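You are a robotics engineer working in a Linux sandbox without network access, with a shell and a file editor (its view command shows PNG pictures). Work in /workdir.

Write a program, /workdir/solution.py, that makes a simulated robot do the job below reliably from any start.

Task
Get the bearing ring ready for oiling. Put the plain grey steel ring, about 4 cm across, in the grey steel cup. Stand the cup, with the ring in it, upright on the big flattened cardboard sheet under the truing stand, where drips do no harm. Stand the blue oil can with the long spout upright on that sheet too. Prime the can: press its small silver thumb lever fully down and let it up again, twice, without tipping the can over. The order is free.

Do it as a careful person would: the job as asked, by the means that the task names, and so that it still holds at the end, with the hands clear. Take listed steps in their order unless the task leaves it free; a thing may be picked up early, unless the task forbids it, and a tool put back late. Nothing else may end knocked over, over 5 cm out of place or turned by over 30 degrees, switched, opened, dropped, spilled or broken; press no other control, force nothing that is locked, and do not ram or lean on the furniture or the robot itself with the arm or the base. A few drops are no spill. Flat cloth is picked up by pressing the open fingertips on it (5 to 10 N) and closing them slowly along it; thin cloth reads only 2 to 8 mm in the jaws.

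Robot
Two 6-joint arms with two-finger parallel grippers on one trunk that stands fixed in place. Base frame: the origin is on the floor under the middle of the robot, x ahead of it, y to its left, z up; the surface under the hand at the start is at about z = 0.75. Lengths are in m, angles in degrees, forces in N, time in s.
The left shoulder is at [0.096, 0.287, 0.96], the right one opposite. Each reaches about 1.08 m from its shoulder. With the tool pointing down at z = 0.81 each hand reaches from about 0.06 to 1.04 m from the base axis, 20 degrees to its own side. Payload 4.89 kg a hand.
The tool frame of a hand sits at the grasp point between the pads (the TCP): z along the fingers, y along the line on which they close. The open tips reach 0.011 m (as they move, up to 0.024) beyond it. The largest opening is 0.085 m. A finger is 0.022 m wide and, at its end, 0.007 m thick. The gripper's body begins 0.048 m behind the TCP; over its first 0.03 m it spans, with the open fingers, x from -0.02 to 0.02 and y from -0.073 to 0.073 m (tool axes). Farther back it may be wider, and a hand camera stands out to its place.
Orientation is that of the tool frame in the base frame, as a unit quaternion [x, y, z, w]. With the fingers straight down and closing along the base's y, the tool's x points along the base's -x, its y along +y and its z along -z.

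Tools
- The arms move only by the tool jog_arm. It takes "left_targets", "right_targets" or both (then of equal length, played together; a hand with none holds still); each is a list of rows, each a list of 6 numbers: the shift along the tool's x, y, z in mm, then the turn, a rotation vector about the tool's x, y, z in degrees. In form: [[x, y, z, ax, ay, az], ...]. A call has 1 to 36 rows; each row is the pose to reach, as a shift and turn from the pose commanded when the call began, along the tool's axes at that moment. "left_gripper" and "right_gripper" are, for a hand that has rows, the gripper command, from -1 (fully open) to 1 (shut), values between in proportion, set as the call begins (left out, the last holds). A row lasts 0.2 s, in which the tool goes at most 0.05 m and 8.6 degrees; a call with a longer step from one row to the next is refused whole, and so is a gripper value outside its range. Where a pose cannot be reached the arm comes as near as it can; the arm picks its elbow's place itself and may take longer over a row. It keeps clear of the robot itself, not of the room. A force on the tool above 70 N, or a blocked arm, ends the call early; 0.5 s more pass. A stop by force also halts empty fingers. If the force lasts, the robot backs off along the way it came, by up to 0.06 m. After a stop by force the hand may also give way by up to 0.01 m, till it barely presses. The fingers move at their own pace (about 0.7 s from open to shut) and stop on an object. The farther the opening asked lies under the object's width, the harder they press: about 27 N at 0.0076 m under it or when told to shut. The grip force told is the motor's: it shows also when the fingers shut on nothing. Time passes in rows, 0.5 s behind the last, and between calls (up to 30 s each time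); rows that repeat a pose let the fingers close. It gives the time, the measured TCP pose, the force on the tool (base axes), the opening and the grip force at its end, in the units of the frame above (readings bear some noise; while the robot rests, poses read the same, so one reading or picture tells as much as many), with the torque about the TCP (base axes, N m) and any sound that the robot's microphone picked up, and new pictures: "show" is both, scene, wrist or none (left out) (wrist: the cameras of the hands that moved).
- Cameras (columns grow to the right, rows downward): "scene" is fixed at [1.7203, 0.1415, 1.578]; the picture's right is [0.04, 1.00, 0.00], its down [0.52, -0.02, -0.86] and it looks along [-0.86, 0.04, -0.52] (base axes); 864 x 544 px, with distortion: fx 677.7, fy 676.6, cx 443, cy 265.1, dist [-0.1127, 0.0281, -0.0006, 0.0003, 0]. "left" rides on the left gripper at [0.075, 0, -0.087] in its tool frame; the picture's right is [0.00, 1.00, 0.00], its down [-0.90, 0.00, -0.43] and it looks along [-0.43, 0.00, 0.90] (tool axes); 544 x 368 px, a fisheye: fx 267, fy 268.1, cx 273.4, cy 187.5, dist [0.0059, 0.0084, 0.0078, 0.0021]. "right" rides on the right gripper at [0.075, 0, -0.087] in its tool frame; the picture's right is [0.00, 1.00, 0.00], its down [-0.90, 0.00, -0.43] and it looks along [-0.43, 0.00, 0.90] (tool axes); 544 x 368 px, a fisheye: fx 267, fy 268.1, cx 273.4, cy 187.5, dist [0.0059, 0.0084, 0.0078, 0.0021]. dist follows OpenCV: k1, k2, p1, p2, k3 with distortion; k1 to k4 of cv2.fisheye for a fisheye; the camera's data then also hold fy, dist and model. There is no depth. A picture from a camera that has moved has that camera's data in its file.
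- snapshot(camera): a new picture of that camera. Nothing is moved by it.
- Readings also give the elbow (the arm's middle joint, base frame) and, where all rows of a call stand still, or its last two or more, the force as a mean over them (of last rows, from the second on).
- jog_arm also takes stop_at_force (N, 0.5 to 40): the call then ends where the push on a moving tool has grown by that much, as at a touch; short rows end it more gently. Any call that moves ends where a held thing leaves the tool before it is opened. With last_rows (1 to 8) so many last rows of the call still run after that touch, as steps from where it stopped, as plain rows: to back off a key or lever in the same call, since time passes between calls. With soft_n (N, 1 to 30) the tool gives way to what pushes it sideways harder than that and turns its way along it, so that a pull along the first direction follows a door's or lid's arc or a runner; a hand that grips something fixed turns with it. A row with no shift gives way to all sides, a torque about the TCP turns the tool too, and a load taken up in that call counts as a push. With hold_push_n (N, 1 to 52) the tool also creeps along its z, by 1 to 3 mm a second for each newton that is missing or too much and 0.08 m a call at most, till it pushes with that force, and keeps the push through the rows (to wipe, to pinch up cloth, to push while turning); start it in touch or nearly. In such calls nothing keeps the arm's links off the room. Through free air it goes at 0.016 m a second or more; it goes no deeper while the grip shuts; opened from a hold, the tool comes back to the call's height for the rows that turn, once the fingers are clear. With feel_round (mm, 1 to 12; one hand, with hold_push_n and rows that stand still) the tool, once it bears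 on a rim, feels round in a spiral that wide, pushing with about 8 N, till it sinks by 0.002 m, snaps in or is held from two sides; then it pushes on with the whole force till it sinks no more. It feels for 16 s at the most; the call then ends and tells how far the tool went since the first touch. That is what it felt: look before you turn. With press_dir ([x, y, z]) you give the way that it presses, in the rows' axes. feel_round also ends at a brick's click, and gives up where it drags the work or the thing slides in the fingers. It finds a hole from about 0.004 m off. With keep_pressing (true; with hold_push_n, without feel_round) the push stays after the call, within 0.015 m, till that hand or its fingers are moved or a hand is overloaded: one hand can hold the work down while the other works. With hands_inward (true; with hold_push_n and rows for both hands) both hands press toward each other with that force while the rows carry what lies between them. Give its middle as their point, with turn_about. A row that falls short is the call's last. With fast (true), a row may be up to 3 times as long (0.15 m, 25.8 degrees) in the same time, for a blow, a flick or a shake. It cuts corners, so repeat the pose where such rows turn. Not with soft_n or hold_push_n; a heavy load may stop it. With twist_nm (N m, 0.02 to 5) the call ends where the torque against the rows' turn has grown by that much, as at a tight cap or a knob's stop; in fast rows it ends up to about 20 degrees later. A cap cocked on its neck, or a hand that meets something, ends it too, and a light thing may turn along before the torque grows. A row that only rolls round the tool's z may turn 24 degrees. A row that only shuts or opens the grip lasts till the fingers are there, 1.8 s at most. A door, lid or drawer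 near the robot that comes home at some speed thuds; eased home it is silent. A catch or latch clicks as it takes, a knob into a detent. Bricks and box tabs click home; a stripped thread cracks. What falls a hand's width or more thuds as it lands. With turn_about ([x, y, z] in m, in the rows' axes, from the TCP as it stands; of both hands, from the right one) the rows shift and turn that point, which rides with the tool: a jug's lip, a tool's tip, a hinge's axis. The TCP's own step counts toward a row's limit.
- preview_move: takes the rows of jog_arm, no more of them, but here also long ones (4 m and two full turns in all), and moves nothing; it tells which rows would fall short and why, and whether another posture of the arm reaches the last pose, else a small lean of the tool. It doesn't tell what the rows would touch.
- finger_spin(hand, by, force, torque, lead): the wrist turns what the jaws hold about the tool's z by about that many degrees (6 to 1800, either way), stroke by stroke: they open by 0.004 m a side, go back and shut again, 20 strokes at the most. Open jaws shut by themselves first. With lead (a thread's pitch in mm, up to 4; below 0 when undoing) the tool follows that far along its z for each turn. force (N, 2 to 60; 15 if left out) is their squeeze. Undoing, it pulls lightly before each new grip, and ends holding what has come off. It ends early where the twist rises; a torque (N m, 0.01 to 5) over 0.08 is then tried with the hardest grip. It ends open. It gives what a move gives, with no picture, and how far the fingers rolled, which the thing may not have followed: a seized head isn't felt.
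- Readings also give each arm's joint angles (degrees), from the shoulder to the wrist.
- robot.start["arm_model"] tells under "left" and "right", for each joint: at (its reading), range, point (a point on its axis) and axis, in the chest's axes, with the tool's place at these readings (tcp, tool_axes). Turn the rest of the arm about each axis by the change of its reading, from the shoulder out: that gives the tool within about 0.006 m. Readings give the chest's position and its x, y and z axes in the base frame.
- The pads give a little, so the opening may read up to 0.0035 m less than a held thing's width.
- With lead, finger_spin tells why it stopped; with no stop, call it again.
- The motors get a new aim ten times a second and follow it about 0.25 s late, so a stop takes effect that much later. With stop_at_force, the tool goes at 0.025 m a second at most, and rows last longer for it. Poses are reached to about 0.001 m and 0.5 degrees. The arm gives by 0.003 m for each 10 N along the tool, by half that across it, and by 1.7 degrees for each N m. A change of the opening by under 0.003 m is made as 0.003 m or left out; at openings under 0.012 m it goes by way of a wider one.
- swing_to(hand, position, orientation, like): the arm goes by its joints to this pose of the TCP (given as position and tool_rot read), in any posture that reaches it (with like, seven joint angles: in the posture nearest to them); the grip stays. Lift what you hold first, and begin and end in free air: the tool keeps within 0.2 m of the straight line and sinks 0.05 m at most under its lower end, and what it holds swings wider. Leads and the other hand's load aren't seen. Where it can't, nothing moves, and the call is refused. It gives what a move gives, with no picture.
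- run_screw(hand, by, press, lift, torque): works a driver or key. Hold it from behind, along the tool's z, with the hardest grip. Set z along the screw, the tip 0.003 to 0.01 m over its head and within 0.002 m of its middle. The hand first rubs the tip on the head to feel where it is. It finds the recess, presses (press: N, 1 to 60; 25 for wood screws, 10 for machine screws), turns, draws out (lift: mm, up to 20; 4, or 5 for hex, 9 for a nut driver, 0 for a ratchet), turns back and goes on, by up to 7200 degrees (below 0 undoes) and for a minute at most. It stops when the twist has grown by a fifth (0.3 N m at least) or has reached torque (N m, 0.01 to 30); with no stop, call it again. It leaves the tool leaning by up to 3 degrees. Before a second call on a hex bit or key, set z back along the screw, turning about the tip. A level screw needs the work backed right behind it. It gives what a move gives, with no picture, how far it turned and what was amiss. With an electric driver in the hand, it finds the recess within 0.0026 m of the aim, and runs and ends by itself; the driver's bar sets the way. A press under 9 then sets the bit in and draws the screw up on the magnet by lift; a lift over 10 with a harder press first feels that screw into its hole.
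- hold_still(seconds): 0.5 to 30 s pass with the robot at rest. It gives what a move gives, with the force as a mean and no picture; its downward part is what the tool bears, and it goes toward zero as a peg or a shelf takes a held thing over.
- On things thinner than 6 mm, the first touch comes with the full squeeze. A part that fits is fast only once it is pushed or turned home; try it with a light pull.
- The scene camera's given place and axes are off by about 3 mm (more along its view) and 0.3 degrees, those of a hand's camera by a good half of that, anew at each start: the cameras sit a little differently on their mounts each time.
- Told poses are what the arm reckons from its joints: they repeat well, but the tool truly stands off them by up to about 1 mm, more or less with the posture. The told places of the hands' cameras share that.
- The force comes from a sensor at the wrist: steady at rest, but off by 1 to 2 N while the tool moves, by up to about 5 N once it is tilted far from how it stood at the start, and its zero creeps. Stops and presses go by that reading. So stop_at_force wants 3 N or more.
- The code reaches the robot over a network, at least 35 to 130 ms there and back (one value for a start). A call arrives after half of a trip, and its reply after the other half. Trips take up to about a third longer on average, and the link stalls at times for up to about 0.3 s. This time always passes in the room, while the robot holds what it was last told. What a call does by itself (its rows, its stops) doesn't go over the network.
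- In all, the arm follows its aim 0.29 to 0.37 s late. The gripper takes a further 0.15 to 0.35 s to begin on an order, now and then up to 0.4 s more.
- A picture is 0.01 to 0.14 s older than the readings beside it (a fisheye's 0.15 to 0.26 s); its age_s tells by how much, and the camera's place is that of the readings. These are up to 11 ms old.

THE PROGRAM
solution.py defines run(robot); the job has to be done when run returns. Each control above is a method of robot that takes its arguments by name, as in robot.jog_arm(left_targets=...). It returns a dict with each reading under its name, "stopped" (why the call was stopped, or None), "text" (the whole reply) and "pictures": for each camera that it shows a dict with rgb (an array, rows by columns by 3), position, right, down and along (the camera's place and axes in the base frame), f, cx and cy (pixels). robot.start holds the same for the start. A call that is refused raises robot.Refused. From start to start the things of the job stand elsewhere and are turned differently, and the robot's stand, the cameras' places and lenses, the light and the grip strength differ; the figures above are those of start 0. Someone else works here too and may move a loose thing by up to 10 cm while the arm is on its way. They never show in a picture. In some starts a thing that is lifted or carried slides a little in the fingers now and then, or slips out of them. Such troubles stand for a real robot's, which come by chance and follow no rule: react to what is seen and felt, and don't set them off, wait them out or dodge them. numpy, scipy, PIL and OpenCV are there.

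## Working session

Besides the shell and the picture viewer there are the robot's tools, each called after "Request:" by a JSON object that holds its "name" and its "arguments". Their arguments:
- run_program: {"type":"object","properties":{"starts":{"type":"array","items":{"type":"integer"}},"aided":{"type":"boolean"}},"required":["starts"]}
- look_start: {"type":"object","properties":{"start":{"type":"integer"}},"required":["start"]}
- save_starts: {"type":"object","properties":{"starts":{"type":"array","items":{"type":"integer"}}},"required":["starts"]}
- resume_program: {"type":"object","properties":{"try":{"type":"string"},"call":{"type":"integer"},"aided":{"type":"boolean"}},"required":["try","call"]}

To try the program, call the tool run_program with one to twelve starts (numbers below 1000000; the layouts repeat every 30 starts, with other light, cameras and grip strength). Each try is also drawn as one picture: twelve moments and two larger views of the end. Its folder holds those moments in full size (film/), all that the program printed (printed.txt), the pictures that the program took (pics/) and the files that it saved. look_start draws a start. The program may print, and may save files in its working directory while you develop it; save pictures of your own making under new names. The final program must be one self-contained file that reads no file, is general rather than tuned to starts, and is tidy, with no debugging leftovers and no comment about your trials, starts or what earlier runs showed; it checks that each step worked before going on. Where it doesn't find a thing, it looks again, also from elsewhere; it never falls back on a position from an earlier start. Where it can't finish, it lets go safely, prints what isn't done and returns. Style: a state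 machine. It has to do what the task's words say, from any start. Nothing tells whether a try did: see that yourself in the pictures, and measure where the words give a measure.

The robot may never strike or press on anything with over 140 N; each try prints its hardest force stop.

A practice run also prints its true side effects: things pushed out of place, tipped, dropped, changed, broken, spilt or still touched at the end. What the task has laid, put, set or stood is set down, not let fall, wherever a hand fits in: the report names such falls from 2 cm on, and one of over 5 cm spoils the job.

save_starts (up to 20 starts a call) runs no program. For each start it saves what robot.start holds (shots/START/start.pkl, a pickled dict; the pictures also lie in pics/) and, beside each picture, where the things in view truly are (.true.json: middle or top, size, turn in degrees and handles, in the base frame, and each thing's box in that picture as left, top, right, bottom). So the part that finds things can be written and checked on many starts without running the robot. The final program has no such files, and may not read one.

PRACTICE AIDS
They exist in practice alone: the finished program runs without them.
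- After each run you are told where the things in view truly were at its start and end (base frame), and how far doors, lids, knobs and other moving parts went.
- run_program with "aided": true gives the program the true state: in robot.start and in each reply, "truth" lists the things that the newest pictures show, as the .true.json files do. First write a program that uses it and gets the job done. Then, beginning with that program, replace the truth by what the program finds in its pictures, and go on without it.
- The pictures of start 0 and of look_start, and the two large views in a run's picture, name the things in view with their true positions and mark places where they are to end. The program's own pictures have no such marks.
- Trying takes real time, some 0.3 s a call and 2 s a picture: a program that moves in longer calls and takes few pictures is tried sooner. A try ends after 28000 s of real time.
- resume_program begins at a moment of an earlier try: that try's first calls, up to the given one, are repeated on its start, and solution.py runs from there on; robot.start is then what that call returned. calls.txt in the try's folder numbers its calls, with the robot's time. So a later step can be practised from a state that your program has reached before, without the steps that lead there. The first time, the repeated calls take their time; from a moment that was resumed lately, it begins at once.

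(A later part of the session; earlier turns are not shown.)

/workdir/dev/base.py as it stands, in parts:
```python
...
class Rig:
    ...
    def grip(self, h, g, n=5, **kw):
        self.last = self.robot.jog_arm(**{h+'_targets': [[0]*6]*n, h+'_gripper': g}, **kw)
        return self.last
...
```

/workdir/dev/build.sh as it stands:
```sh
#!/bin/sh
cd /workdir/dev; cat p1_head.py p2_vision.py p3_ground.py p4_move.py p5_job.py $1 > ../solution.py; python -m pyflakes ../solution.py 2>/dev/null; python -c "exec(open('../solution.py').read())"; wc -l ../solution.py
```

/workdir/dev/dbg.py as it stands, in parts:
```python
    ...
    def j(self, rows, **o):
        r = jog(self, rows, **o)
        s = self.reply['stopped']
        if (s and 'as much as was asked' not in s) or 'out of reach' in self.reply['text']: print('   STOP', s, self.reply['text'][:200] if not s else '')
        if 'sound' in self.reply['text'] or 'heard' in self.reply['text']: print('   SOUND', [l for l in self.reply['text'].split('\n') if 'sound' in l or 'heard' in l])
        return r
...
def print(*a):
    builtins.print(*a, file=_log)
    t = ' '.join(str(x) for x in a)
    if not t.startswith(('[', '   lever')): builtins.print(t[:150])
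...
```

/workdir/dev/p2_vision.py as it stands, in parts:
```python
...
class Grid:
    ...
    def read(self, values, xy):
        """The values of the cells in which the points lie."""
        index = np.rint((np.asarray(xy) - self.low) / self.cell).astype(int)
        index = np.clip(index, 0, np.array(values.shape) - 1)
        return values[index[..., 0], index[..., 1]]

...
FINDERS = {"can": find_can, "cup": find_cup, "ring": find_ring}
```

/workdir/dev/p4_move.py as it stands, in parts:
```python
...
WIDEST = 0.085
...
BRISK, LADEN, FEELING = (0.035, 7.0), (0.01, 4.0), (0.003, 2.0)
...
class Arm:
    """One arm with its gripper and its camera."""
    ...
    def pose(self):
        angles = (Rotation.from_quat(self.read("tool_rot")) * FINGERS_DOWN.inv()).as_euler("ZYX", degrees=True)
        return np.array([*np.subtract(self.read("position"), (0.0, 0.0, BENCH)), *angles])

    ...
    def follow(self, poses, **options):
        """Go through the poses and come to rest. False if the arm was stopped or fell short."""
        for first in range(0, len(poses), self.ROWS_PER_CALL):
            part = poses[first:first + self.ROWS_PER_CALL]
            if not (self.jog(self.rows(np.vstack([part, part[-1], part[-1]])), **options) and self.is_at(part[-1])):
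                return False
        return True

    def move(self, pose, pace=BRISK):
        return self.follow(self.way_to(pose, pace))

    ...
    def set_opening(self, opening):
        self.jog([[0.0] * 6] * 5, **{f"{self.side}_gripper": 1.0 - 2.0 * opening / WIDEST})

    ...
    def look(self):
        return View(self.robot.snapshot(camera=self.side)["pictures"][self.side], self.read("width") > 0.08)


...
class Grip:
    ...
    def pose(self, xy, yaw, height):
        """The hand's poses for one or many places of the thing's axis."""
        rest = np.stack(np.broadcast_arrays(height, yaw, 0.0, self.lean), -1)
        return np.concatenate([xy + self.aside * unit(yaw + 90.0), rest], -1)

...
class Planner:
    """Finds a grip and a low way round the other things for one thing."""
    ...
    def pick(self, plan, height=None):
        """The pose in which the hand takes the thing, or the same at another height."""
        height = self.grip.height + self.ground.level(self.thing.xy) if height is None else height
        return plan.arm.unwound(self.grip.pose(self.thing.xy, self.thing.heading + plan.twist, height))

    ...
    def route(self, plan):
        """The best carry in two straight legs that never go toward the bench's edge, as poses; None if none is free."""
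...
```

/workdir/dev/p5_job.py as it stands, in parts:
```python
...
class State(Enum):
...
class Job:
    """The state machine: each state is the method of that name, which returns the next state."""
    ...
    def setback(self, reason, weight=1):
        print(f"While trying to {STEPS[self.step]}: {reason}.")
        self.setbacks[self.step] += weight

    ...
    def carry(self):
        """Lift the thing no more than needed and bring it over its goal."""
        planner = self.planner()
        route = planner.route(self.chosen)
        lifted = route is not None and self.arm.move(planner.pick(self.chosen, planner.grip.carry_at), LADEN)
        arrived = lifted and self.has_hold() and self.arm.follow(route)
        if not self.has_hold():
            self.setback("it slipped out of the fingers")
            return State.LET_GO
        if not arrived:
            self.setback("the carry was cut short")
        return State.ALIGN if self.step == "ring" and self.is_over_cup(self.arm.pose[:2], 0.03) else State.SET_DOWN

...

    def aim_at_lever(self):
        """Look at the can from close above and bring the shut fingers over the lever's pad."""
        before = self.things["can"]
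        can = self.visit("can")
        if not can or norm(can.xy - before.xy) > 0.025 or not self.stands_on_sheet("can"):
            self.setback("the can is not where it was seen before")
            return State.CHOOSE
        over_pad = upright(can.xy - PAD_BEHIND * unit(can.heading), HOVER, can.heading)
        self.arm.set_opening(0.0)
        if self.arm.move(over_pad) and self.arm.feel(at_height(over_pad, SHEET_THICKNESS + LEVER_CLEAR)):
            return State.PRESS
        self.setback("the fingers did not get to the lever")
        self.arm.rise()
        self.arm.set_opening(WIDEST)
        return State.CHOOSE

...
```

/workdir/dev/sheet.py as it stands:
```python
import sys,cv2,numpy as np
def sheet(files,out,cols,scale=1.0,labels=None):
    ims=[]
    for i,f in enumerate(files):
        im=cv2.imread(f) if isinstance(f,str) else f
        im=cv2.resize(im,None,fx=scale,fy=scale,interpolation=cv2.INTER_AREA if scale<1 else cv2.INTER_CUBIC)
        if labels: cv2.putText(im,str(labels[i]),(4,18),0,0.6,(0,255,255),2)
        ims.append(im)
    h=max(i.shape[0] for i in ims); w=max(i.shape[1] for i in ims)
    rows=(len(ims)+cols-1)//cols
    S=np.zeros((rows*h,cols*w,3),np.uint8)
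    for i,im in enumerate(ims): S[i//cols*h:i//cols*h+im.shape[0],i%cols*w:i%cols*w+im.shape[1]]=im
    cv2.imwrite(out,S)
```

```bash
cd /workdir; python - <<'E'
import pickle,glob,json
for s in range(0,30):
    d=pickle.load(open(f'shots/{s}/start.pkl','rb'))
    t={o['name']:o for o in json.load(open(f'shots/{s}/pics/000_scene.true.json'))['things']}
    def g(k):
        o=t.get(k)
        return '%s(%.2f %.2f %d)'%(k.split()[-1],*o['centre'][:2],o['yaw']) if o else k+'?'
    print(s,round(d['left_position'][0],4), g('oil can'), g('steel soaking cup'), g('bearing ring'), g('flattened carton'))
E
```

```text
0 0.5665 can(0.47 0.02 -25) cup(0.51 0.21 117) ring(0.37 0.14 -54) carton(0.93 0.38 -90)
1 0.5573 can(0.34 -0.28 -172) cup(0.39 -0.07 -122) ring(0.37 0.24 170) carton(0.83 0.13 -90)
2 0.6274 can(0.26 -0.24 -122) cup(0.30 0.11 148) ring(0.42 -0.02 61) carton(0.83 0.23 -90)
3 0.5404 can(0.32 -0.01 -93) cup(0.33 0.18 -66) ring(0.44 0.27 -109) carton(0.83 0.23 -90)
4 0.3334 can(0.35 0.11 121) cup(0.32 0.30 126) ring(0.47 0.47 -179) carton(0.88 0.38 -90)
5 0.4981 can(0.48 -0.24 -34) cup(0.57 0.28 -172) ring(0.43 0.09 -49) carton(1.03 0.23 -90)
6 0.5619 can(0.33 -0.11 -137) cup(0.41 0.23 -107) ring(0.28 0.20 25) carton(0.83 0.23 -90)
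7 0.4078 can(0.43 -0.04 -33) cup(0.40 0.22 -46) ring(0.37 0.42 -14) carton(0.98 0.38 -90)
8 0.4355 can(0.33 -0.04 -107) cup(0.29 0.20 23) ring(0.44 0.33 -155) carton(0.83 0.23 -90)
9 0.294 can(0.44 0.21 -102) cup(0.30 0.19 89) ring(0.45 0.61 -76) carton(0.83 0.53 -90)
10 0.6166 can(0.52 -0.04 -2) cup(0.39 0.10 -110) ring(0.37 0.43 154) carton(0.93 0.28 -90)
11 0.621 can(0.55 -0.13 72) cup(0.38 0.02 -22) ring(0.36 0.37 -142) carton(0.93 0.23 -90)
12 0.5121 can(0.38 -0.12 84) cup(0.41 0.19 101) ring(0.25 0.28 -175) carton(0.83 0.23 -90)
13 0.5772 can(0.37 -0.04 -8) cup(0.30 0.13 -145) ring(0.44 0.04 -9) carton(0.83 0.33 -90)
14 0.5193 can(0.38 -0.20 75) cup(0.39 0.04 17) ring(0.26 0.11 117) carton(0.83 0.23 -90)
15 0.4918 can(0.36 -0.21 109) cup(0.52 0.16 122) ring(0.49 0.33 -175) carton(0.93 0.28 -90)
16 0.6121 can(0.42 -0.10 107) cup(0.47 0.13 -171) ring(0.37 0.34 -137) carton(0.88 0.33 -90)
17 0.4853 can(0.48 -0.22 83) cup(0.42 0.12 149) ring(0.54 0.19 72) carton(0.93 0.13 -90)
18 0.5076 can(0.45 -0.03 39) cup(0.42 0.27 -121) ring(0.60 0.34 -142) carton(0.98 0.33 -90)
19 0.5991 can(0.41 -0.18 117) cup(0.40 0.07 -142) ring(0.42 0.37 28) carton(0.83 0.23 -90)
20 0.4728 can(0.44 0.09 -98) cup(0.46 0.36 44) ring(0.32 0.30 38) carton(0.88 0.38 -90)
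21 0.5359 can(0.38 0.01 90) cup(0.44 -0.17 -43) ring(0.28 0.01 -140) carton(0.88 0.18 -90)
22 0.5939 can(0.29 -0.23 -93) cup(0.44 0.28 -12) ring(0.29 0.27 116) carton(0.83 0.23 -90)
23 0.5764 can(0.39 -0.24 -4) cup(0.33 -0.09 -95) ring(0.44 0.03 59) carton(0.88 0.18 -90)
24 0.5272 can(0.31 0.00 13) cup(0.24 0.18 -94) ring(0.42 0.17 177) carton(0.83 0.33 -90)
25 0.5687 can(0.33 -0.16 -168) cup(0.46 0.14 -117) ring(0.50 0.52 79) carton(0.88 0.33 -90)
26 0.6441 can(0.54 -0.18 129) cup(0.44 0.12 -72) ring(0.46 0.23 -58) carton(0.93 0.23 -90)
27 0.5422 can(0.40 -0.27 -90) cup(0.29 -0.18 96) ring(0.31 0.00 -89) carton(0.83 0.13 -90)
28 0.5149 can(0.39 -0.27 -84) cup(0.41 0.04 117) ring(0.38 0.22 23) carton(0.88 0.08 -90)
29 0.6318 can(0.49 -0.26 -64) cup(0.59 0.10 77) ring(0.51 -0.02 -139) carton(1.03 0.23 -90)
```

```bash
cd /workdir/dev; cat > fault.py <<'E'


# ---- fault injection (practice only)
_F = {0.5665: 'cupslip', 0.5404: 'early', 0.4078: 'late', 0.6166: 'miss', 0.5772: 'relay', 0.6121: 'noring', 0.5076: 'onsheet', 0.5359: 'midslip'}
_done = Counter()
def _once(k, n=1):
    _done[k] += 1
    return _done[k] <= n
def _shift(job, name, d):
    print('   FAULT shift', name, d)
    job.things[name] = replace(job.things[name], xy=job.things[name].xy + np.array(d))
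    if name == 'cup' and 'ring' in job.things and job.step == 'cup':
        job.things['ring'] = replace(job.things['ring'], xy=job.things['ring'].xy + np.array(d))
def _inject(fault):
    print('   FAULT', fault)
    def before(name, fn):
        f = getattr(Job, name)
        def g(self):
            fn(self)
            return f(self)
        setattr(Job, name, g)
    def after(name, fn):
        f = getattr(Job, name)
        def g(self):
            r = f(self); fn(self)
            return r
        setattr(Job, name, g)
    def drop(steps):
        carry = Job.carry
        def c(self):
            for step, share in steps:
                if self.step == step and _once((step, share)):
                    planner = self.planner(); route = planner.route(self.chosen)
                    self.arm.move(planner.pick(self.chosen, planner.grip.carry_at), LADEN)
                    if share: self.arm.follow(route[:int(len(route) * share)])
                    self.arm.set_opening(self.arm.read('width') + 0.012)
                    print('   FAULT dropped', step, share)
                    self.setback('it slipped out of the fingers')
                    return State.LET_GO
            return carry(self)
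        Job.carry = c
    if fault == 'cupslip': drop([('cup', 0), ('cup', 0.7)])
    if fault == 'midslip': drop([('can', 0.6), ('ring', 0.5)])
    if fault == 'early':
        def fn(j):
            if j.step == 'can' and _once('a'): _shift(j, 'can', (0.06, -0.07))
            if j.step == 'ring' and _once('b'): _shift(j, 'cup', (-0.02, -0.09))
            if j.step == 'cup' and _once('c'): _shift(j, 'cup', (0.07, 0.06))
        before('plan', fn)
    if fault == 'late':
        def fn(j):
            if j.step == 'can' and _once('a'): _shift(j, 'can', (0.02, 0.03))
            if j.step == 'cup' and _once('c'): _shift(j, 'cup', (0.03, -0.04))
            if j.step == 'ring' and _once('d'): _shift(j, 'ring', (0.0, 0.03))
        before('grasp', fn)
    if fault == 'miss':
        def fn(j):
            if _once('a'): j.things.pop('ring', None); j.things.pop('can', None); j.ground = None
            elif _once('b'): j.things.pop('ring', None)
        after('survey', fn)
    if fault == 'relay':
        plans = Planner.plans
        def p(self, arms, goals):
            return [] if _once(id(self.shape)) else plans(self, arms, goals)
        Planner.plans = p
    if fault == 'noring':
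        FINDERS['ring'] = lambda view, area: None
    if fault == 'onsheet':
        def fn(j):
            if _once('a'): _shift(j, 'can', (-0.01, -0.06))
        before('aim_at_lever', fn)
        def fn2(j):
            if _once('b'): _shift(j, 'cup', (0.0, -0.07))
        before('inspect', fn2)
_run2 = run
def run(robot):
    key = min(_F, key=lambda k: abs(k - robot.start['left_position'][0]))
    _inject(_F[key])
    _run2(robot)
E
./build.sh "dbg.py fault.py"
```

```text
1071 ../solution.py
```

Request:
{"name": "run_program", "arguments": {"starts": [0,3,7,10,13,16,18,21], "aided": true}}

```text
start 0: the program ran to its end; ended at 385 s after 189 calls; force stops 0; side effects: none; picture: runs/013_start0/film.png
truly, at the start (base frame, m): bearing ring middle [0.369, 0.136, 0.753], turned -54.0 degrees; steel soaking cup middle [0.506, 0.212, 0.78], turned 117.0 degrees; flattened carton middle [0.934, 0.377, 0.752], turned -90.0 degrees; oil can middle [0.469, 0.022, 0.837], turned -25.0 degrees; oil can thumb lever middle [0.414, 0.047, 0.873], turned to -0.0 degrees (shut 0.0, open 22.0); right feeler screw middle [0.853, 0.375, 1.021], turned to -0.0 degrees (shut 2160.0, open -1440.0); left feeler screw middle [0.858, 0.469, 1.026], turned to 0.0 degrees (shut 2160.0, open -1440.0); spoke nipple middle [0.876, 0.413, 1.185], turned to -270.0 degrees (shut 720.0, open -900.0); spoke nipple middle [0.9, 0.413, 1.221], turned to -60.0 degrees (shut 720.0, open -900.0); gauge arm middle [0.928, 0.431, 0.917], turned to 0.5 degrees (shut 0.0, open 32.0); purple hanger packet middle [0.797, 0.501, 0.758], turned -174.0 degrees; spoke nipple middle [0.931, 0.406, 1.251], turned to -360.0 degrees (shut 720.0, open -900.0); thick cardboard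 core middle [0.699, -0.11, 0.787], turned -90.0 degrees; spoke nipple middle [0.603, -0.302, 0.807], turned to 0.0 degrees (shut 720.0, open -900.0)
truly, at the end (base frame, m): bearing ring middle [0.735, 0.333, 0.761], turned -52.0 degrees; steel soaking cup middle [0.734, 0.344, 0.784], turned 124.0 degrees; flattened carton middle [0.936, 0.377, 0.752], turned -90.0 degrees; oil can middle [0.755, 0.179, 0.841], turned 1.0 degrees; oil can thumb lever middle [0.695, 0.179, 0.877], turned to -0.0 degrees (shut 0.0, open 22.0)
truly, parts that move: oil can thumb lever turns from 0 (shut) to 22 (open) degrees: -0 at the start, -0 to 22 on the way, -0 at the end; right feeler screw turns from 2160 (shut) to -1440 (open) degrees: -0 at the start, -0 to -0 on the way, -0 at the end; left feeler screw turns from 2160 (shut) to -1440 (open) degrees: 0 at the start, 0 to 0 on the way, 0 at the end; spoke nipple turns from 720 (shut) to -900 (open) degrees: -270 at the start, -270 to -270 on the way, -270 at the end; spoke nipple turns from 720 (shut) to -900 (open) degrees: -60 at the start, -60 to -60 on the way, -60 at the end; gauge arm turns from 0 (shut) to 32 (open) degrees: 0.5 at the start, 0.5 to 0.9 on the way, 0.9 at the end; spoke nipple turns from 720 (shut) to -900 (open) degrees: -360 at the start, -360 to -360 on the way, -360 at the end; spoke nipple turns from 720 (shut) to -900 (open) degrees: 0 at the start, 0 to 0 on the way, 0 at the end
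   FAULT cupslip
   SOUND ['heard: thud']
While trying to put the ring in the cup: it is not where it was seen before.
While trying to put the ring in the cup: it is not where it was seen before.
   FAULT dropped cup 0
While trying to stand the cup on the sheet: it slipped out of the fingers.
   FAULT dropped cup 0.7
While trying to stand the cup on the sheet: it slipped out of the fingers.
The ring is in the cup, the cup and the oil can stand on the sheet, and the can is primed.

start 3: the program ran to its end; ended at 292 s after 151 calls; force stops 0; side effects: none; picture: runs/013_start3/film.png
truly, at the start (base frame, m): bearing ring middle [0.443, 0.272, 0.753], turned -109.0 degrees; steel soaking cup middle [0.332, 0.183, 0.78], turned -66.0 degrees; flattened carton middle [0.834, 0.226, 0.752], turned -90.0 degrees; oil can middle [0.32, -0.01, 0.837], turned -93.0 degrees; oil can thumb lever middle [0.323, 0.05, 0.873], turned to -0.0 degrees (shut 0.0, open 22.0); left feeler screw middle [0.758, 0.319, 1.026], turned to 0.0 degrees (shut 2160.0, open -1440.0); spoke nipple middle [0.759, 0.272, 1.059], turned to -220.0 degrees (shut 720.0, open -900.0); right feeler screw middle [0.753, 0.225, 1.021], turned to -0.0 degrees (shut 2160.0, open -1440.0); gauge arm middle [0.828, 0.28, 0.917], turned to 0.5 degrees (shut 0.0, open 32.0); thick cardboard core middle [0.599, -0.26, 0.787], turned -90.0 degrees; purple hanger packet middle [0.697, 0.351, 0.758], turned -174.0 degrees; left axle cup middle [0.953, 0.335, 1.101], slid to 0.0 (shut 0.003, open -0.03); left handwheel middle [0.957, 0.41, 1.105], turned to 0.0 degrees (shut 540.0, open -5400.0); black bicycle wheel middle [0.949, 0.257, 1.097], turned 87.0 degrees; black bicycle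 wheel axle middle [0.949, 0.257, 1.097], turned to -0.2 degrees (shut 0.0, open 360.0); wheel hub middle [0.949, 0.257, 1.097], turned to 0.4 degrees (shut 0.0, open 4.0)
truly, at the end (base frame, m): bearing ring middle [0.632, 0.193, 0.761], turned -115.0 degrees; steel soaking cup middle [0.633, 0.193, 0.784], turned -69.0 degrees; flattened carton middle [0.836, 0.226, 0.752], turned -90.0 degrees; oil can middle [0.661, 0.03, 0.841], turned 0.0 degrees; oil can thumb lever middle [0.601, 0.031, 0.877], turned to -0.0 degrees (shut 0.0, open 22.0)
truly, parts that move: oil can thumb lever turns from 0 (shut) to 22 (open) degrees: -0 at the start, -0 to 22 on the way, -0 at the end; left feeler screw turns from 2160 (shut) to -1440 (open) degrees: 0 at the start, 0 to 0 on the way, 0 at the end; spoke nipple turns from 720 (shut) to -900 (open) degrees: -220 at the start, -220 to 0 on the way, -190 at the end; right feeler screw turns from 2160 (shut) to -1440 (open) degrees: -0 at the start, -0 to -0 on the way, -0 at the end; gauge arm turns from 0 (shut) to 32 (open) degrees: 0.5 at the start, 0.5 to 0.8 on the way, 0.8 at the end; left axle cup slides from 3 (shut) to -30 (open) mm: 0 at the start, 0 to 0 on the way, 0 at the end; left handwheel turns from 540 (shut) to -5400 (open) degrees: 0 at the start, 0 to 0 on the way, 0 at the end; black bicycle wheel axle turns from 0 (shut) to 360 (open) degrees: -0.2 at the start, -0.2 to -0.2 on the way, -0.2 at the end
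   FAULT early
   FAULT shift can (0.06, -0.07)
While trying to stand the oil can on the sheet: it is not where it was seen before.
   SOUND ['heard: thud']
   SOUND ['heard: thud']
   FAULT shift cup (-0.02, -0.09)
While trying to put the ring in the cup: the cup is not where it was seen before.
   FAULT shift cup (0.07, 0.06)
While trying to stand the cup on the sheet: it is not where it was seen before.
The ring is in the cup, the cup and the oil can stand on the sheet, and the can is primed.

start 7: the program ran to its end; ended at 40 s after 22 calls; force stops 0; side effects: none; picture: runs/013_start7/film.png
truly, at the start (base frame, m): bearing ring middle [0.37, 0.425, 0.753], turned -14.0 degrees; steel soaking cup middle [0.399, 0.222, 0.78], turned -46.0 degrees; flattened carton middle [0.984, 0.377, 0.752], turned -90.0 degrees; oil can middle [0.432, -0.043, 0.837], turned -33.0 degrees; oil can thumb lever middle [0.381, -0.01, 0.873], turned to -0.0 degrees (shut 0.0, open 22.0); thick cardboard core middle [0.749, -0.11, 0.787], turned -90.0 degrees
truly, at the end (base frame, m): bearing ring middle [0.37, 0.425, 0.753], turned -14.0 degrees; steel soaking cup middle [0.399, 0.222, 0.78], turned -46.0 degrees; flattened carton middle [0.984, 0.377, 0.752], turned -90.0 degrees; oil can middle [0.432, -0.043, 0.837], turned -33.0 degrees; oil can thumb lever middle [0.381, -0.01, 0.873], turned to -0.0 degrees (shut 0.0, open 22.0)
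truly, parts that move: oil can thumb lever turns from 0 (shut) to 22 (open) degrees: -0 at the start, -0 to -0 on the way, -0 at the end
   FAULT late
   FAULT shift can (0.02, 0.03)
While trying to stand the oil can on the sheet: on the way down it was not where it should be.
While trying to stand the oil can on the sheet: the robot refused a call (-1.0070588235294116 is not a number from -1 to 1).
Not done: stand the oil can on the sheet
Not done: press the oil can's lever twice
Not done: put the ring in the cup
Not done: stand the cup on the sheet

start 10: the program ran to its end; ended at 340 s after 167 calls; force stops 0; side effects: none; picture: runs/013_start10/film.png
truly, at the start (base frame, m): bearing ring middle [0.374, 0.433, 0.753], turned 154.0 degrees; steel soaking cup middle [0.393, 0.105, 0.78], turned -110.0 degrees; flattened carton middle [0.934, 0.277, 0.752], turned -90.0 degrees; oil can middle [0.523, -0.04, 0.837], turned -2.0 degrees; oil can thumb lever middle [0.463, -0.037, 0.873], turned to -0.0 degrees (shut 0.0, open 22.0); left feeler screw middle [0.858, 0.369, 1.026], turned to 0.0 degrees (shut 2160.0, open -1440.0); spoke nipple middle [0.855, 0.318, 1.102], turned to -75.0 degrees (shut 720.0, open -900.0); spoke nipple middle [0.861, 0.319, 1.145], turned to -20.0 degrees (shut 720.0, open -900.0); right feeler screw middle [0.853, 0.275, 1.021], turned to -0.0 degrees (shut 2160.0, open -1440.0); spoke nipple middle [0.931, 0.306, 1.251], turned to -360.0 degrees (shut 720.0, open -900.0); gauge arm middle [0.928, 0.331, 0.917], turned to 0.5 degrees (shut 0.0, open 32.0); purple hanger packet middle [0.797, 0.401, 0.758], turned -174.0 degrees; 20 inch knobbly tyre middle [0.654, 0.855, 0.876], turned -60.0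 degrees; thick cardboard core middle [0.699, -0.21, 0.787], turned -90.0 degrees; left handwheel middle [1.057, 0.46, 1.105], turned to 0.0 degrees (shut 540.0, open -5400.0)
truly, at the end (base frame, m): bearing ring middle [0.735, 0.254, 0.761], turned 157.0 degrees; steel soaking cup middle [0.736, 0.254, 0.784], turned -109.0 degrees; flattened carton middle [0.936, 0.276, 0.752], turned -90.0 degrees; oil can middle [0.754, 0.092, 0.841], turned 0.0 degrees; oil can thumb lever middle [0.694, 0.091, 0.877], turned to -0.0 degrees (shut 0.0, open 22.0)
truly, parts that move: oil can thumb lever turns from 0 (shut) to 22 (open) degrees: -0 at the start, -0 to 22 on the way, -0 at the end; left feeler screw turns from 2160 (shut) to -1440 (open) degrees: 0 at the start, 0 to 0 on the way, 0 at the end; spoke nipple turns from 720 (shut) to -900 (open) degrees: -75 at the start, -75 to -75 on the way, -75 at the end; spoke nipple turns from 720 (shut) to -900 (open) degrees: -20 at the start, -20 to -20 on the way, -20 at the end; right feeler screw turns from 2160 (shut) to -1440 (open) degrees: -0 at the start, -0 to -0 on the way, -0 at the end; spoke nipple turns from 720 (shut) to -900 (open) degrees: -360 at the start, -360 to -360 on the way, -360 at the end; gauge arm turns from 0 (shut) to 32 (open) degrees: 0.5 at the start, 0.5 to 0.9 on the way, 0.9 at the end; left handwheel turns from 540 (shut) to -5400 (open) degrees: 0 at the start, 0 to 0 on the way, 0 at the end
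   FAULT miss
While trying to stand the oil can on the sheet: the can has to be looked for again.
   SOUND ['heard: thud']
   SOUND ['heard: thud']
While trying to put the ring in the cup: the ring has to be looked for again.
The ring is in the cup, the cup and the oil can stand on the sheet, and the can is primed.

start 13: the program ran to its end; ended at 459 s after 216 calls; force stops 0; side effects: none; picture: runs/013_start13/film.png
truly, at the start (base frame, m): bearing ring middle [0.443, 0.045, 0.753], turned -9.0 degrees; steel soaking cup middle [0.296, 0.129, 0.78], turned -145.0 degrees; flattened carton middle [0.834, 0.326, 0.752], turned -90.0 degrees; oil can middle [0.37, -0.045, 0.837], turned -8.0 degrees; oil can thumb lever middle [0.31, -0.037, 0.873], turned to -0.0 degrees (shut 0.0, open 22.0); spoke nipple middle [0.755, 0.367, 1.102], turned to -75.0 degrees (shut 720.0, open -900.0); spoke nipple middle [0.759, 0.372, 1.059], turned to -220.0 degrees (shut 720.0, open -900.0); right feeler screw middle [0.753, 0.325, 1.021], turned to -0.0 degrees (shut 2160.0, open -1440.0); left feeler screw middle [0.758, 0.419, 1.026], turned to 0.0 degrees (shut 2160.0, open -1440.0); spoke nipple middle [0.773, 0.37, 1.018], turned to -40.0 degrees (shut 720.0, open -900.0); spoke nipple middle [0.795, 0.373, 0.98], turned to -15.0 degrees (shut 720.0, open -900.0); thick cardboard core middle [0.599, -0.16, 0.787], turned -90.0 degrees; gauge arm middle [0.828, 0.38, 0.917], turned to 0.5 degrees (shut 0.0, open 32.0); wrapped pink chain guard middle [0.736, -0.215, 0.813], turned -125.0 degrees; pipe wrench middle [0.751, -0.023, 0.763], turned -167.0 degrees; black bicycle wheel middle [0.949, 0.357, 1.097], turned 87.0 degrees
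truly, at the end (base frame, m): bearing ring middle [0.633, 0.285, 0.761], turned -26.0 degrees; steel soaking cup middle [0.631, 0.289, 0.784], turned -155.0 degrees; flattened carton middle [0.837, 0.326, 0.752], turned -90.0 degrees; oil can middle [0.662, 0.126, 0.841], turned -1.0 degrees; oil can thumb lever middle [0.602, 0.127, 0.877], turned to -0.0 degrees (shut 0.0, open 22.0)
truly, parts that move: oil can thumb lever turns from 0 (shut) to 22 (open) degrees: -0 at the start, -0 to 22 on the way, -0 at the end; spoke nipple turns from 720 (shut) to -900 (open) degrees: -75 at the start, -75 to -75 on the way, -75 at the end; spoke nipple turns from 720 (shut) to -900 (open) degrees: -220 at the start, -220 to -220 on the way, -220 at the end; right feeler screw turns from 2160 (shut) to -1440 (open) degrees: -0 at the start, -0 to -0 on the way, -0 at the end; left feeler screw turns from 2160 (shut) to -1440 (open) degrees: 0 at the start, 0 to 0 on the way, 0 at the end; spoke nipple turns from 720 (shut) to -900 (open) degrees: -40 at the start, -40 to -40 on the way, -40 at the end; spoke nipple turns from 720 (shut) to -900 (open) degrees: -15 at the start, -15 to -15 on the way, -15 at the end; gauge arm turns from 0 (shut) to 32 (open) degrees: 0.5 at the start, 0.5 to 0.9 on the way, 0.9 at the end
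   FAULT relay
   SOUND ['heard: thud']
   SOUND ['heard: thud']
The ring is in the cup, the cup and the oil can stand on the sheet, and the can is primed.

start 16: the program ran to its end; ended at 378 s after 190 calls; force stops 0; side effects: none; picture: runs/013_start16/film.png
truly, at the start (base frame, m): bearing ring middle [0.368, 0.338, 0.753], turned -137.0 degrees; steel soaking cup middle [0.471, 0.133, 0.78], turned -171.0 degrees; flattened carton middle [0.884, 0.326, 0.752], turned -90.0 degrees; oil can middle [0.417, -0.104, 0.837], turned 107.0 degrees; oil can thumb lever middle [0.434, -0.161, 0.873], turned to -0.0 degrees (shut 0.0, open 22.0); left feeler screw middle [0.808, 0.419, 1.026], turned to 0.0 degrees (shut 2160.0, open -1440.0); spoke nipple middle [0.805, 0.367, 1.102], turned to -75.0 degrees (shut 720.0, open -900.0); spoke nipple middle [0.809, 0.372, 1.059], turned to -220.0 degrees (shut 720.0, open -900.0); spoke nipple middle [0.823, 0.37, 1.018], turned to -40.0 degrees (shut 720.0, open -900.0); right feeler screw middle [0.803, 0.325, 1.021], turned to -0.0 degrees (shut 2160.0, open -1440.0); gauge arm middle [0.878, 0.38, 0.917], turned to 0.5 degrees (shut 0.0, open 32.0); thick cardboard core middle [0.649, -0.16, 0.787], turned -90.0 degrees; purple hanger packet middle [0.747, 0.451, 0.758], turned -174.0 degrees; spoke nipple middle [0.662, -0.285, 0.809], turned to 0.0 degrees (shut 720.0, open -900.0); spoke nipple middle [0.621, -0.299, 0.805], turned to 0.0 degrees (shut 720.0, open -900.0); spoke nipple middle [0.919, 0.356, 1.273], turned to -35.0 degrees (shut 720.0, open -900.0)
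truly, at the end (base frame, m): bearing ring middle [0.368, 0.338, 0.753], turned -137.0 degrees; steel soaking cup middle [0.685, 0.29, 0.784], turned -169.0 degrees; flattened carton middle [0.886, 0.326, 0.752], turned -90.0 degrees; oil can middle [0.713, 0.127, 0.841], turned -1.0 degrees; oil can thumb lever middle [0.653, 0.128, 0.877], turned to -0.0 degrees (shut 0.0, open 22.0)
truly, parts that move: oil can thumb lever turns from 0 (shut) to 22 (open) degrees: -0 at the start, -0 to 22 on the way, -0 at the end; left feeler screw turns from 2160 (shut) to -1440 (open) degrees: 0 at the start, 0 to 0 on the way, 0 at the end; spoke nipple turns from 720 (shut) to -900 (open) degrees: -75 at the start, -75 to -75 on the way, -75 at the end; spoke nipple turns from 720 (shut) to -900 (open) degrees: -220 at the start, -220 to -220 on the way, -220 at the end; spoke nipple turns from 720 (shut) to -900 (open) degrees: -40 at the start, -40 to -40 on the way, -40 at the end; right feeler screw turns from 2160 (shut) to -1440 (open) degrees: -0 at the start, -0 to -0 on the way, -0 at the end; gauge arm turns from 0 (shut) to 32 (open) degrees: 0.5 at the start, 0.5 to 1.2 on the way, 1.2 at the end; spoke nipple turns from 720 (shut) to -900 (open) degrees: 0 at the start, 0 to 0 on the way, 0 at the end
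   FAULT noring
   SOUND ['heard: thud']
   SOUND ['heard: thud']
While trying to put the ring in the cup: the ring has to be looked for again.
While trying to put the ring in the cup: the ring has to be looked for again.
While trying to put the ring in the cup: the ring has to be looked for again.
While trying to put the ring in the cup: the ring has to be looked for again.
While trying to put the ring in the cup: the ring has to be looked for again.
While trying to stand the cup on the sheet: the fingers did not get hold of it.
Not done: put the ring in the cup

start 18: the program ran to its end; ended at 337 s after 171 calls; force stops 0; side effects: none; picture: runs/013_start18/film.png
truly, at the start (base frame, m): bearing ring middle [0.6, 0.344, 0.753], turned -142.0 degrees; steel soaking cup middle [0.417, 0.265, 0.78], turned -121.0 degrees; flattened carton middle [0.984, 0.326, 0.752], turned -90.0 degrees; oil can middle [0.451, -0.026, 0.837], turned 39.0 degrees; oil can thumb lever middle [0.404, -0.063, 0.873], turned to -0.0 degrees (shut 0.0, open 22.0); thick cardboard core middle [0.749, -0.16, 0.787], turned -90.0 degrees; left feeler screw middle [0.908, 0.419, 1.026], turned to 0.0 degrees (shut 2160.0, open -1440.0); right feeler screw middle [0.903, 0.325, 1.021], turned to -0.0 degrees (shut 2160.0, open -1440.0)
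truly, at the end (base frame, m): bearing ring middle [0.785, 0.29, 0.761], turned -137.0 degrees; steel soaking cup middle [0.785, 0.294, 0.784], turned -122.0 degrees; flattened carton middle [0.986, 0.326, 0.752], turned -90.0 degrees; oil can middle [0.811, 0.131, 0.841], turned 0.0 degrees; oil can thumb lever middle [0.751, 0.131, 0.877], turned to -0.0 degrees (shut 0.0, open 22.0)
truly, parts that move: oil can thumb lever turns from 0 (shut) to 22 (open) degrees: -0 at the start, -0 to 22 on the way, -0 at the end; left feeler screw turns from 2160 (shut) to -1440 (open) degrees: 0 at the start, 0 to 0 on the way, 0 at the end; right feeler screw turns from 2160 (shut) to -1440 (open) degrees: -0 at the start, -0 to -0 on the way, -0 at the end; spoke nipple turns from 720 (shut) to -900 (open) degrees: 0 at the start, 0 to 0 on the way, 0 at the end; spoke nipple turns from 720 (shut) to -900 (open) degrees: 0 at the start, 0 to 0 on the way, 0 at the end; spoke nipple turns from 720 (shut) to -900 (open) degrees: 0 at the start, 0 to 0 on the way, 0 at the end; spoke nipple turns from 720 (shut) to -900 (open) degrees: 0 at the start, 0 to 0 on the way, 0 at the end; spoke nipple turns from 720 (shut) to -900 (open) degrees: 0 at the start, 0 to 0 on the way, 0 at the end
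   FAULT onsheet
   FAULT shift can (-0.01, -0.06)
While trying to press the oil can's lever twice: the can is not where it was seen before.
   SOUND ['heard: thud']
While trying to put the ring in the cup: the fingers did not get hold of it.
   FAULT shift cup (0.0, -0.07)
The ring is in the cup, the cup and the oil can stand on the sheet, and the can is primed.

start 21: the program ran to its end; ended at 388 s after 194 calls; force stops 0; side effects: none; picture: runs/013_start21/film.png
truly, at the start (base frame, m): bearing ring middle [0.284, 0.006, 0.753], turned -140.0 degrees; steel soaking cup middle [0.443, -0.17, 0.78], turned -43.0 degrees; flattened carton middle [0.884, 0.176, 0.752], turned -90.0 degrees; oil can middle [0.376, 0.013, 0.837], turned 90.0 degrees; oil can thumb lever middle [0.376, -0.047, 0.873], turned to -0.0 degrees (shut 0.0, open 22.0); spoke nipple middle [0.805, 0.217, 1.102], turned to -75.0 degrees (shut 720.0, open -900.0); right feeler screw middle [0.803, 0.175, 1.021], turned to -0.0 degrees (shut 2160.0, open -1440.0); spoke nipple middle [0.809, 0.222, 1.059], turned to -220.0 degrees (shut 720.0, open -900.0); spoke nipple middle [0.811, 0.218, 1.145], turned to -20.0 degrees (shut 720.0, open -900.0); left feeler screw middle [0.808, 0.269, 1.026], turned to 0.0 degrees (shut 2160.0, open -1440.0); thick cardboard core middle [0.649, -0.31, 0.787], turned -90.0 degrees; spoke nipple middle [0.882, 0.206, 1.251], turned to -360.0 degrees (shut 720.0, open -900.0); gauge arm middle [0.878, 0.23, 0.917], turned to 0.5 degrees (shut 0.0, open 32.0); spoke nipple middle [0.621, -0.449, 0.805], turned to 0.0 degrees (shut 720.0, open -900.0); spoke nipple middle [0.662, -0.435, 0.809], turned to 0.0 degrees (shut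 720.0, open -900.0); spoke nipple middle [0.584, -0.472, 0.809], turned to 0.0 degrees (shut 720.0, open -900.0)
truly, at the end (base frame, m): bearing ring middle [0.686, 0.134, 0.761], turned -136.0 degrees; steel soaking cup middle [0.688, 0.137, 0.784], turned -39.0 degrees; flattened carton middle [0.886, 0.176, 0.752], turned -90.0 degrees; oil can middle [0.703, -0.026, 0.841], turned -1.0 degrees; oil can thumb lever middle [0.643, -0.025, 0.877], turned to -0.0 degrees (shut 0.0, open 22.0)
truly, parts that move: oil can thumb lever turns from 0 (shut) to 22 (open) degrees: -0 at the start, -0 to 22 on the way, -0 at the end; spoke nipple turns from 720 (shut) to -900 (open) degrees: -75 at the start, -75 to -75 on the way, -75 at the end; right feeler screw turns from 2160 (shut) to -1440 (open) degrees: -0 at the start, -0 to -0 on the way, -0 at the end; spoke nipple turns from 720 (shut) to -900 (open) degrees: -220 at the start, -220 to -220 on the way, -220 at the end; spoke nipple turns from 720 (shut) to -900 (open) degrees: -20 at the start, -20 to -20 on the way, -20 at the end; left feeler screw turns from 2160 (shut) to -1440 (open) degrees: 0 at the start, 0 to 0 on the way, 0 at the end; spoke nipple turns from 720 (shut) to -900 (open) degrees: -360 at the start, -360 to -360 on the way, -360 at the end; gauge arm turns from 0 (shut) to 32 (open) degrees: 0.5 at the start, 0.5 to 1 on the way, 1 at the end
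   FAULT midslip
   FAULT dropped can 0.6
While trying to stand the oil can on the sheet: it slipped out of the fingers.
   SOUND ['heard: thud']
   SOUND ['heard: thud']
While trying to put the ring in the cup: it is not where it was seen before.
   FAULT dropped ring 0.5
While trying to put the ring in the cup: it slipped out of the fingers.
The ring is in the cup, the cup and the oil can stand on the sheet, and the can is primed.
```

```bash
cd /workdir/runs; grep -v '   lever' 013_start16/trace.txt | tail -22 | cut -c1-170; echo; grep -v '   lever' 013_start0/trace.txt | sed -n 16,50p | cut -c1-190
```

```text
[  226] survey    ring  l w0.0851 [0.4731, 0.1327, 0.2296, -0.1149] | can(0.696 0.127 q0.94 h-2) cup(0.471 0.133 q1.00)
While trying to put the ring in the cup: the ring has to be looked for again.
[  247] survey    ring  l w0.0851 [0.4714, 0.1328, 0.2304, 0.0] | can(0.696 0.127 q0.94 h-2) cup(0.471 0.133 q1.00)
While trying to put the ring in the cup: the ring has to be looked for again.
[  271] survey    ring  l w0.0851 [0.4713, 0.1333, 0.2286, 0.2292] | can(0.696 0.127 q0.94 h-2) cup(0.471 0.133 q1.00)
While trying to put the ring in the cup: the ring has to be looked for again.
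[  296] survey    ring  l w0.0851 [0.4727, 0.1333, 0.2293, 0.3434] | can(0.696 0.127 q0.94 h-2) cup(0.471 0.133 q1.00)
[  296] plan      cup   l w0.0851 [0.4727, 0.1333, 0.2293, 0.3434] | can(0.696 0.127 q0.94 h-2) cup(0.471 0.133 q1.00)
[  307] aim       cup   l w0.0851 [0.472, 0.1796, 0.14, 0.3432] | can(0.696 0.127 q0.94 h-2) cup(0.471 0.133 q1.00)
While trying to stand the cup on the sheet: the fingers did not get hold of it.
[  321] grasp     cup   l w0.0000 [0.4712, 0.1787, 0.0558, 0.343] | can(0.696 0.127 q0.94 h-2) cup(0.471 0.133 q1.00)
[  329] let_go    cup   l w0.0851 [0.4721, 0.1789, 0.2297, 0.343] | can(0.696 0.127 q0.94 h-2) cup(0.471 0.133 q1.00)
[  330] check     cup   l w0.0851 [0.4722, 0.1316, 0.2298, 0.3438] | can(0.696 0.127 q0.94 h-2) cup(0.544 0.200 q0.96)
[  330] plan      cup   l w0.0851 [0.4722, 0.1316, 0.2298, 0.3438] | can(0.696 0.127 q0.94 h-2) cup(0.544 0.200 q0.96)
[  341] aim       cup   l w0.0851 [0.5444, 0.2475, 0.14, 0.2217] | can(0.696 0.127 q0.94 h-2) cup(0.545 0.201 q1.00)
[  355] grasp     cup   l w0.0053 [0.5447, 0.2474, 0.0562, 0.4433] | can(0.696 0.127 q0.94 h-2) cup(0.545 0.201 q1.00)
[  362] carry     cup   l w0.0053 [0.6839, 0.3338, 0.0771, -0.0941] | can(0.696 0.127 q0.94 h-2) cup(0.545 0.201 q1.00)
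[  364] set_down  cup   l w0.0056 [0.6846, 0.334, 0.0599, -0.0934] | can(0.696 0.127 q0.94 h-2) cup(0.545 0.201 q1.00)
[  372] let_go    cup   l w0.0851 [0.6844, 0.3339, 0.2303, -0.0934] | can(0.696 0.127 q0.94 h-2) cup(0.545 0.201 q1.00)
[  373] check     cup   l w0.0851 [0.6846, 0.2873, 0.2301, -0.1144] | can(0.696 0.127 q0.94 h-2) cup(0.686 0.289 q1.00)
[  378] finish    cup   l w0.0851 [0.3598, 0.2914, 0.6695, -0.1144] | can(0.696 0.127 q0.94 h-2) cup(0.686 0.289 q1.00)
Not done: put the ring in the cup

[  174] press     prime l w0.0853 [0.6795, 0.1782, 0.2304, -0.1146] | cup(0.504 0.211 q1.00) ring(0.368 0.138 q0.15) can(0.737 0.178 q0.94 h0)
[  174] plan      ring  l w0.0853 [0.6795, 0.1782, 0.2304, -0.1146] | cup(0.504 0.211 q1.00) ring(0.368 0.138 q0.15) can(0.737 0.178 q0.94 h0)
While trying to put the ring in the cup: it is not where it was seen before.
[  191] aim       ring  l w0.0853 [0.369, 0.1351, 0.0802, -0.2292] | cup(0.504 0.211 q1.00) ring(0.379 0.195 q0.27) can(0.737 0.178 q0.94 h0)
[  191] plan      ring  l w0.0853 [0.369, 0.1351, 0.0802, -0.2292] | cup(0.504 0.211 q1.00) ring(0.379 0.195 q0.27) can(0.737 0.178 q0.94 h0)
While trying to put the ring in the cup: it is not where it was seen before.
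[  196] aim       ring  l w0.0853 [0.3787, 0.1946, 0.2301, 0.3438] | cup(0.504 0.211 q1.00) ring(0.381 0.223 q0.21) can(0.737 0.178 q0.94 h0)
[  196] plan      ring  l w0.0853 [0.3787, 0.1946, 0.2301, 0.3438] | cup(0.504 0.211 q1.00) ring(0.381 0.223 q0.21) can(0.737 0.178 q0.94 h0)
[  212] aim       ring  l w0.0853 [0.3803, 0.223, 0.0802, 0.2287] | cup(0.504 0.211 q1.00) ring(0.382 0.223 q0.25) can(0.737 0.178 q0.94 h0)
[  226] grasp     ring  l w0.0346 [0.3813, 0.2227, 0.0242, -0.1142] | cup(0.504 0.211 q1.00) ring(0.382 0.223 q0.25) can(0.737 0.178 q0.94 h0)
[  233] carry     ring  l w0.0346 [0.5039, 0.2114, 0.105, -0.1146] | cup(0.504 0.211 q1.00) ring(0.382 0.223 q0.25) can(0.737 0.178 q0.94 h0)
[  237] align     ring  l w0.0346 [0.507, 0.2109, 0.1051, -0.1146] | cup(0.507 0.211 q0.96) ring(0.382 0.223 q0.25) can(0.737 0.178 q0.94 h0)
[  245] set_down  ring  l w0.0346 [0.5072, 0.2114, 0.0407, -0.1146] | cup(0.507 0.211 q0.96) ring(0.382 0.223 q0.25) can(0.737 0.178 q0.94 h0)
[  253] let_go    ring  l w0.0850 [0.5067, 0.2111, 0.2308, -0.1146] | cup(0.507 0.211 q0.96) ring(0.382 0.223 q0.25) can(0.737 0.178 q0.94 h0)
[  254] check     ring  l w0.0850 [0.5066, 0.2112, 0.2297, -0.1146] | cup(0.506 0.210 q1.00) ring(0.507 0.210 q0.33) can(0.737 0.178 q0.94 h0)
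[  254] plan      cup   l w0.0850 [0.5066, 0.2112, 0.2297, -0.1146] | cup(0.506 0.210 q1.00) ring(0.507 0.210 q0.33) can(0.737 0.178 q0.94 h0)
[  264] aim       cup   l w0.0850 [0.505, 0.2571, 0.1402, -0.2217] | cup(0.506 0.210 q1.00) ring(0.508 0.209 q0.44) can(0.737 0.178 q0.94 h0)
[  279] grasp     cup   l w0.0050 [0.507, 0.2564, 0.0563, 0.2288] | cup(0.506 0.210 q1.00) ring(0.508 0.209 q0.44) can(0.737 0.178 q0.94 h0)
   FAULT dropped cup 0
While trying to stand the cup on the sheet: it slipped out of the fingers.
[  291] let_go    cup   l w0.0853 [0.5063, 0.2567, 0.2301, 0.3432] | cup(0.506 0.210 q1.00) ring(0.508 0.209 q0.44) can(0.737 0.178 q0.94 h0)
[  292] check     cup   l w0.0853 [0.5063, 0.2095, 0.2299, 0.0] | cup(0.506 0.214 q1.00) ring(0.507 0.210 q0.33) can(0.737 0.178 q0.94 h0)
[  292] plan      cup   l w0.0853 [0.5063, 0.2095, 0.2299, 0.0] | cup(0.506 0.214 q1.00) ring(0.507 0.210 q0.33) can(0.737 0.178 q0.94 h0)
[  303] aim       cup   l w0.0853 [0.5061, 0.2606, 0.1396, -0.0] | cup(0.507 0.214 q1.00) ring(0.508 0.208 q0.47) can(0.737 0.178 q0.94 h0)
[  317] grasp     cup   l w0.0050 [0.5066, 0.2607, 0.0564, 0.3432] | cup(0.507 0.214 q1.00) ring(0.508 0.208 q0.47) can(0.737 0.178 q0.94 h0)
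   FAULT dropped cup 0.7
While trying to stand the cup on the sheet: it slipped out of the fingers.
[  334] let_go    cup   l w0.0853 [0.6623, 0.3471, 0.2301, -0.0068] | cup(0.507 0.214 q1.00) ring(0.508 0.208 q0.47) can(0.737 0.178 q0.94 h0)
[  335] check     cup   l w0.0853 [0.6624, 0.3009, 0.23, -0.1141] | cup(0.658 0.303 q1.00) ring(0.663 0.292 q0.25) can(0.737 0.178 q0.94 h0)
[  335] plan      cup   l w0.0853 [0.6624, 0.3009, 0.23, -0.1141] | cup(0.658 0.303 q1.00) ring(0.663 0.292 q0.25) can(0.737 0.178 q0.94 h0)
[  346] aim       cup   l w0.0853 [0.6586, 0.3494, 0.1404, -0.1217] | cup(0.661 0.302 q0.98) ring(0.663 0.290 q0.48) can(0.737 0.178 q0.94 h0)
[  360] grasp     cup   l w0.0050 [0.661, 0.3485, 0.0564, -0.2501] | cup(0.661 0.302 q0.98) ring(0.663 0.290 q0.48) can(0.737 0.178 q0.94 h0)
[  365] carry     cup   l w0.0050 [0.7311, 0.3867, 0.0755, 0.3636] | cup(0.661 0.302 q0.98) ring(0.663 0.290 q0.48) can(0.737 0.178 q0.94 h0)
[  367] set_down  cup   l w0.0050 [0.7312, 0.3869, 0.0603, 0.357] | cup(0.661 0.302 q0.98) ring(0.663 0.290 q0.48) can(0.737 0.178 q0.94 h0)
[  375] let_go    cup   l w0.0850 [0.7313, 0.3871, 0.2298, 0.2426] | cup(0.661 0.302 q0.98) ring(0.663 0.290 q0.48) can(0.737 0.178 q0.94 h0)
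```

```bash
cd /workdir/dev; python - <<'E'
import re
p='p4_move.py'; s=open(p).read()
s=s.replace('''**{f"{self.side}_gripper": 1.0 - 2.0 * opening / WIDEST})''','''**{f"{self.side}_gripper": 1.0 - 2.0 * min(opening / WIDEST, 1.0)})''')
open(p,'w').write(s)
E
cat > snap.py <<'E'


_so = Arm.set_opening
def _set(self, opening):
    if opening == 0.0 and self.pose[2] < 0.07: self.look()
    _so(self, opening)
    if opening == 0.0 and self.pose[2] < 0.07: self.look()
Arm.set_opening = _set
E
./build.sh "dbg.py snap.py"; cat show.py; grep -n "" ../runs/012_start55/calls.txt | sed -n 1,3p | cut -c1-200
```

```text
1000 ../solution.py
import sys,glob,os
from sheet import sheet
d=glob.glob('../runs/'+sys.argv[1])[0]; a,b=int(sys.argv[2]),int(sys.argv[3])
f=[x for x in sorted(glob.glob(d+'/pics/*.png')) if a<=int(os.path.basename(x)[:3])<=b and 'scene' not in x]
sheet(f,'../view/a.png',4,0.7,[os.path.basename(x) for x in f]); print(len(f))
1:1 3.5 s jog_arm
2:2 5.6 s jog_arm
3:3 5.7 s snapshot
```

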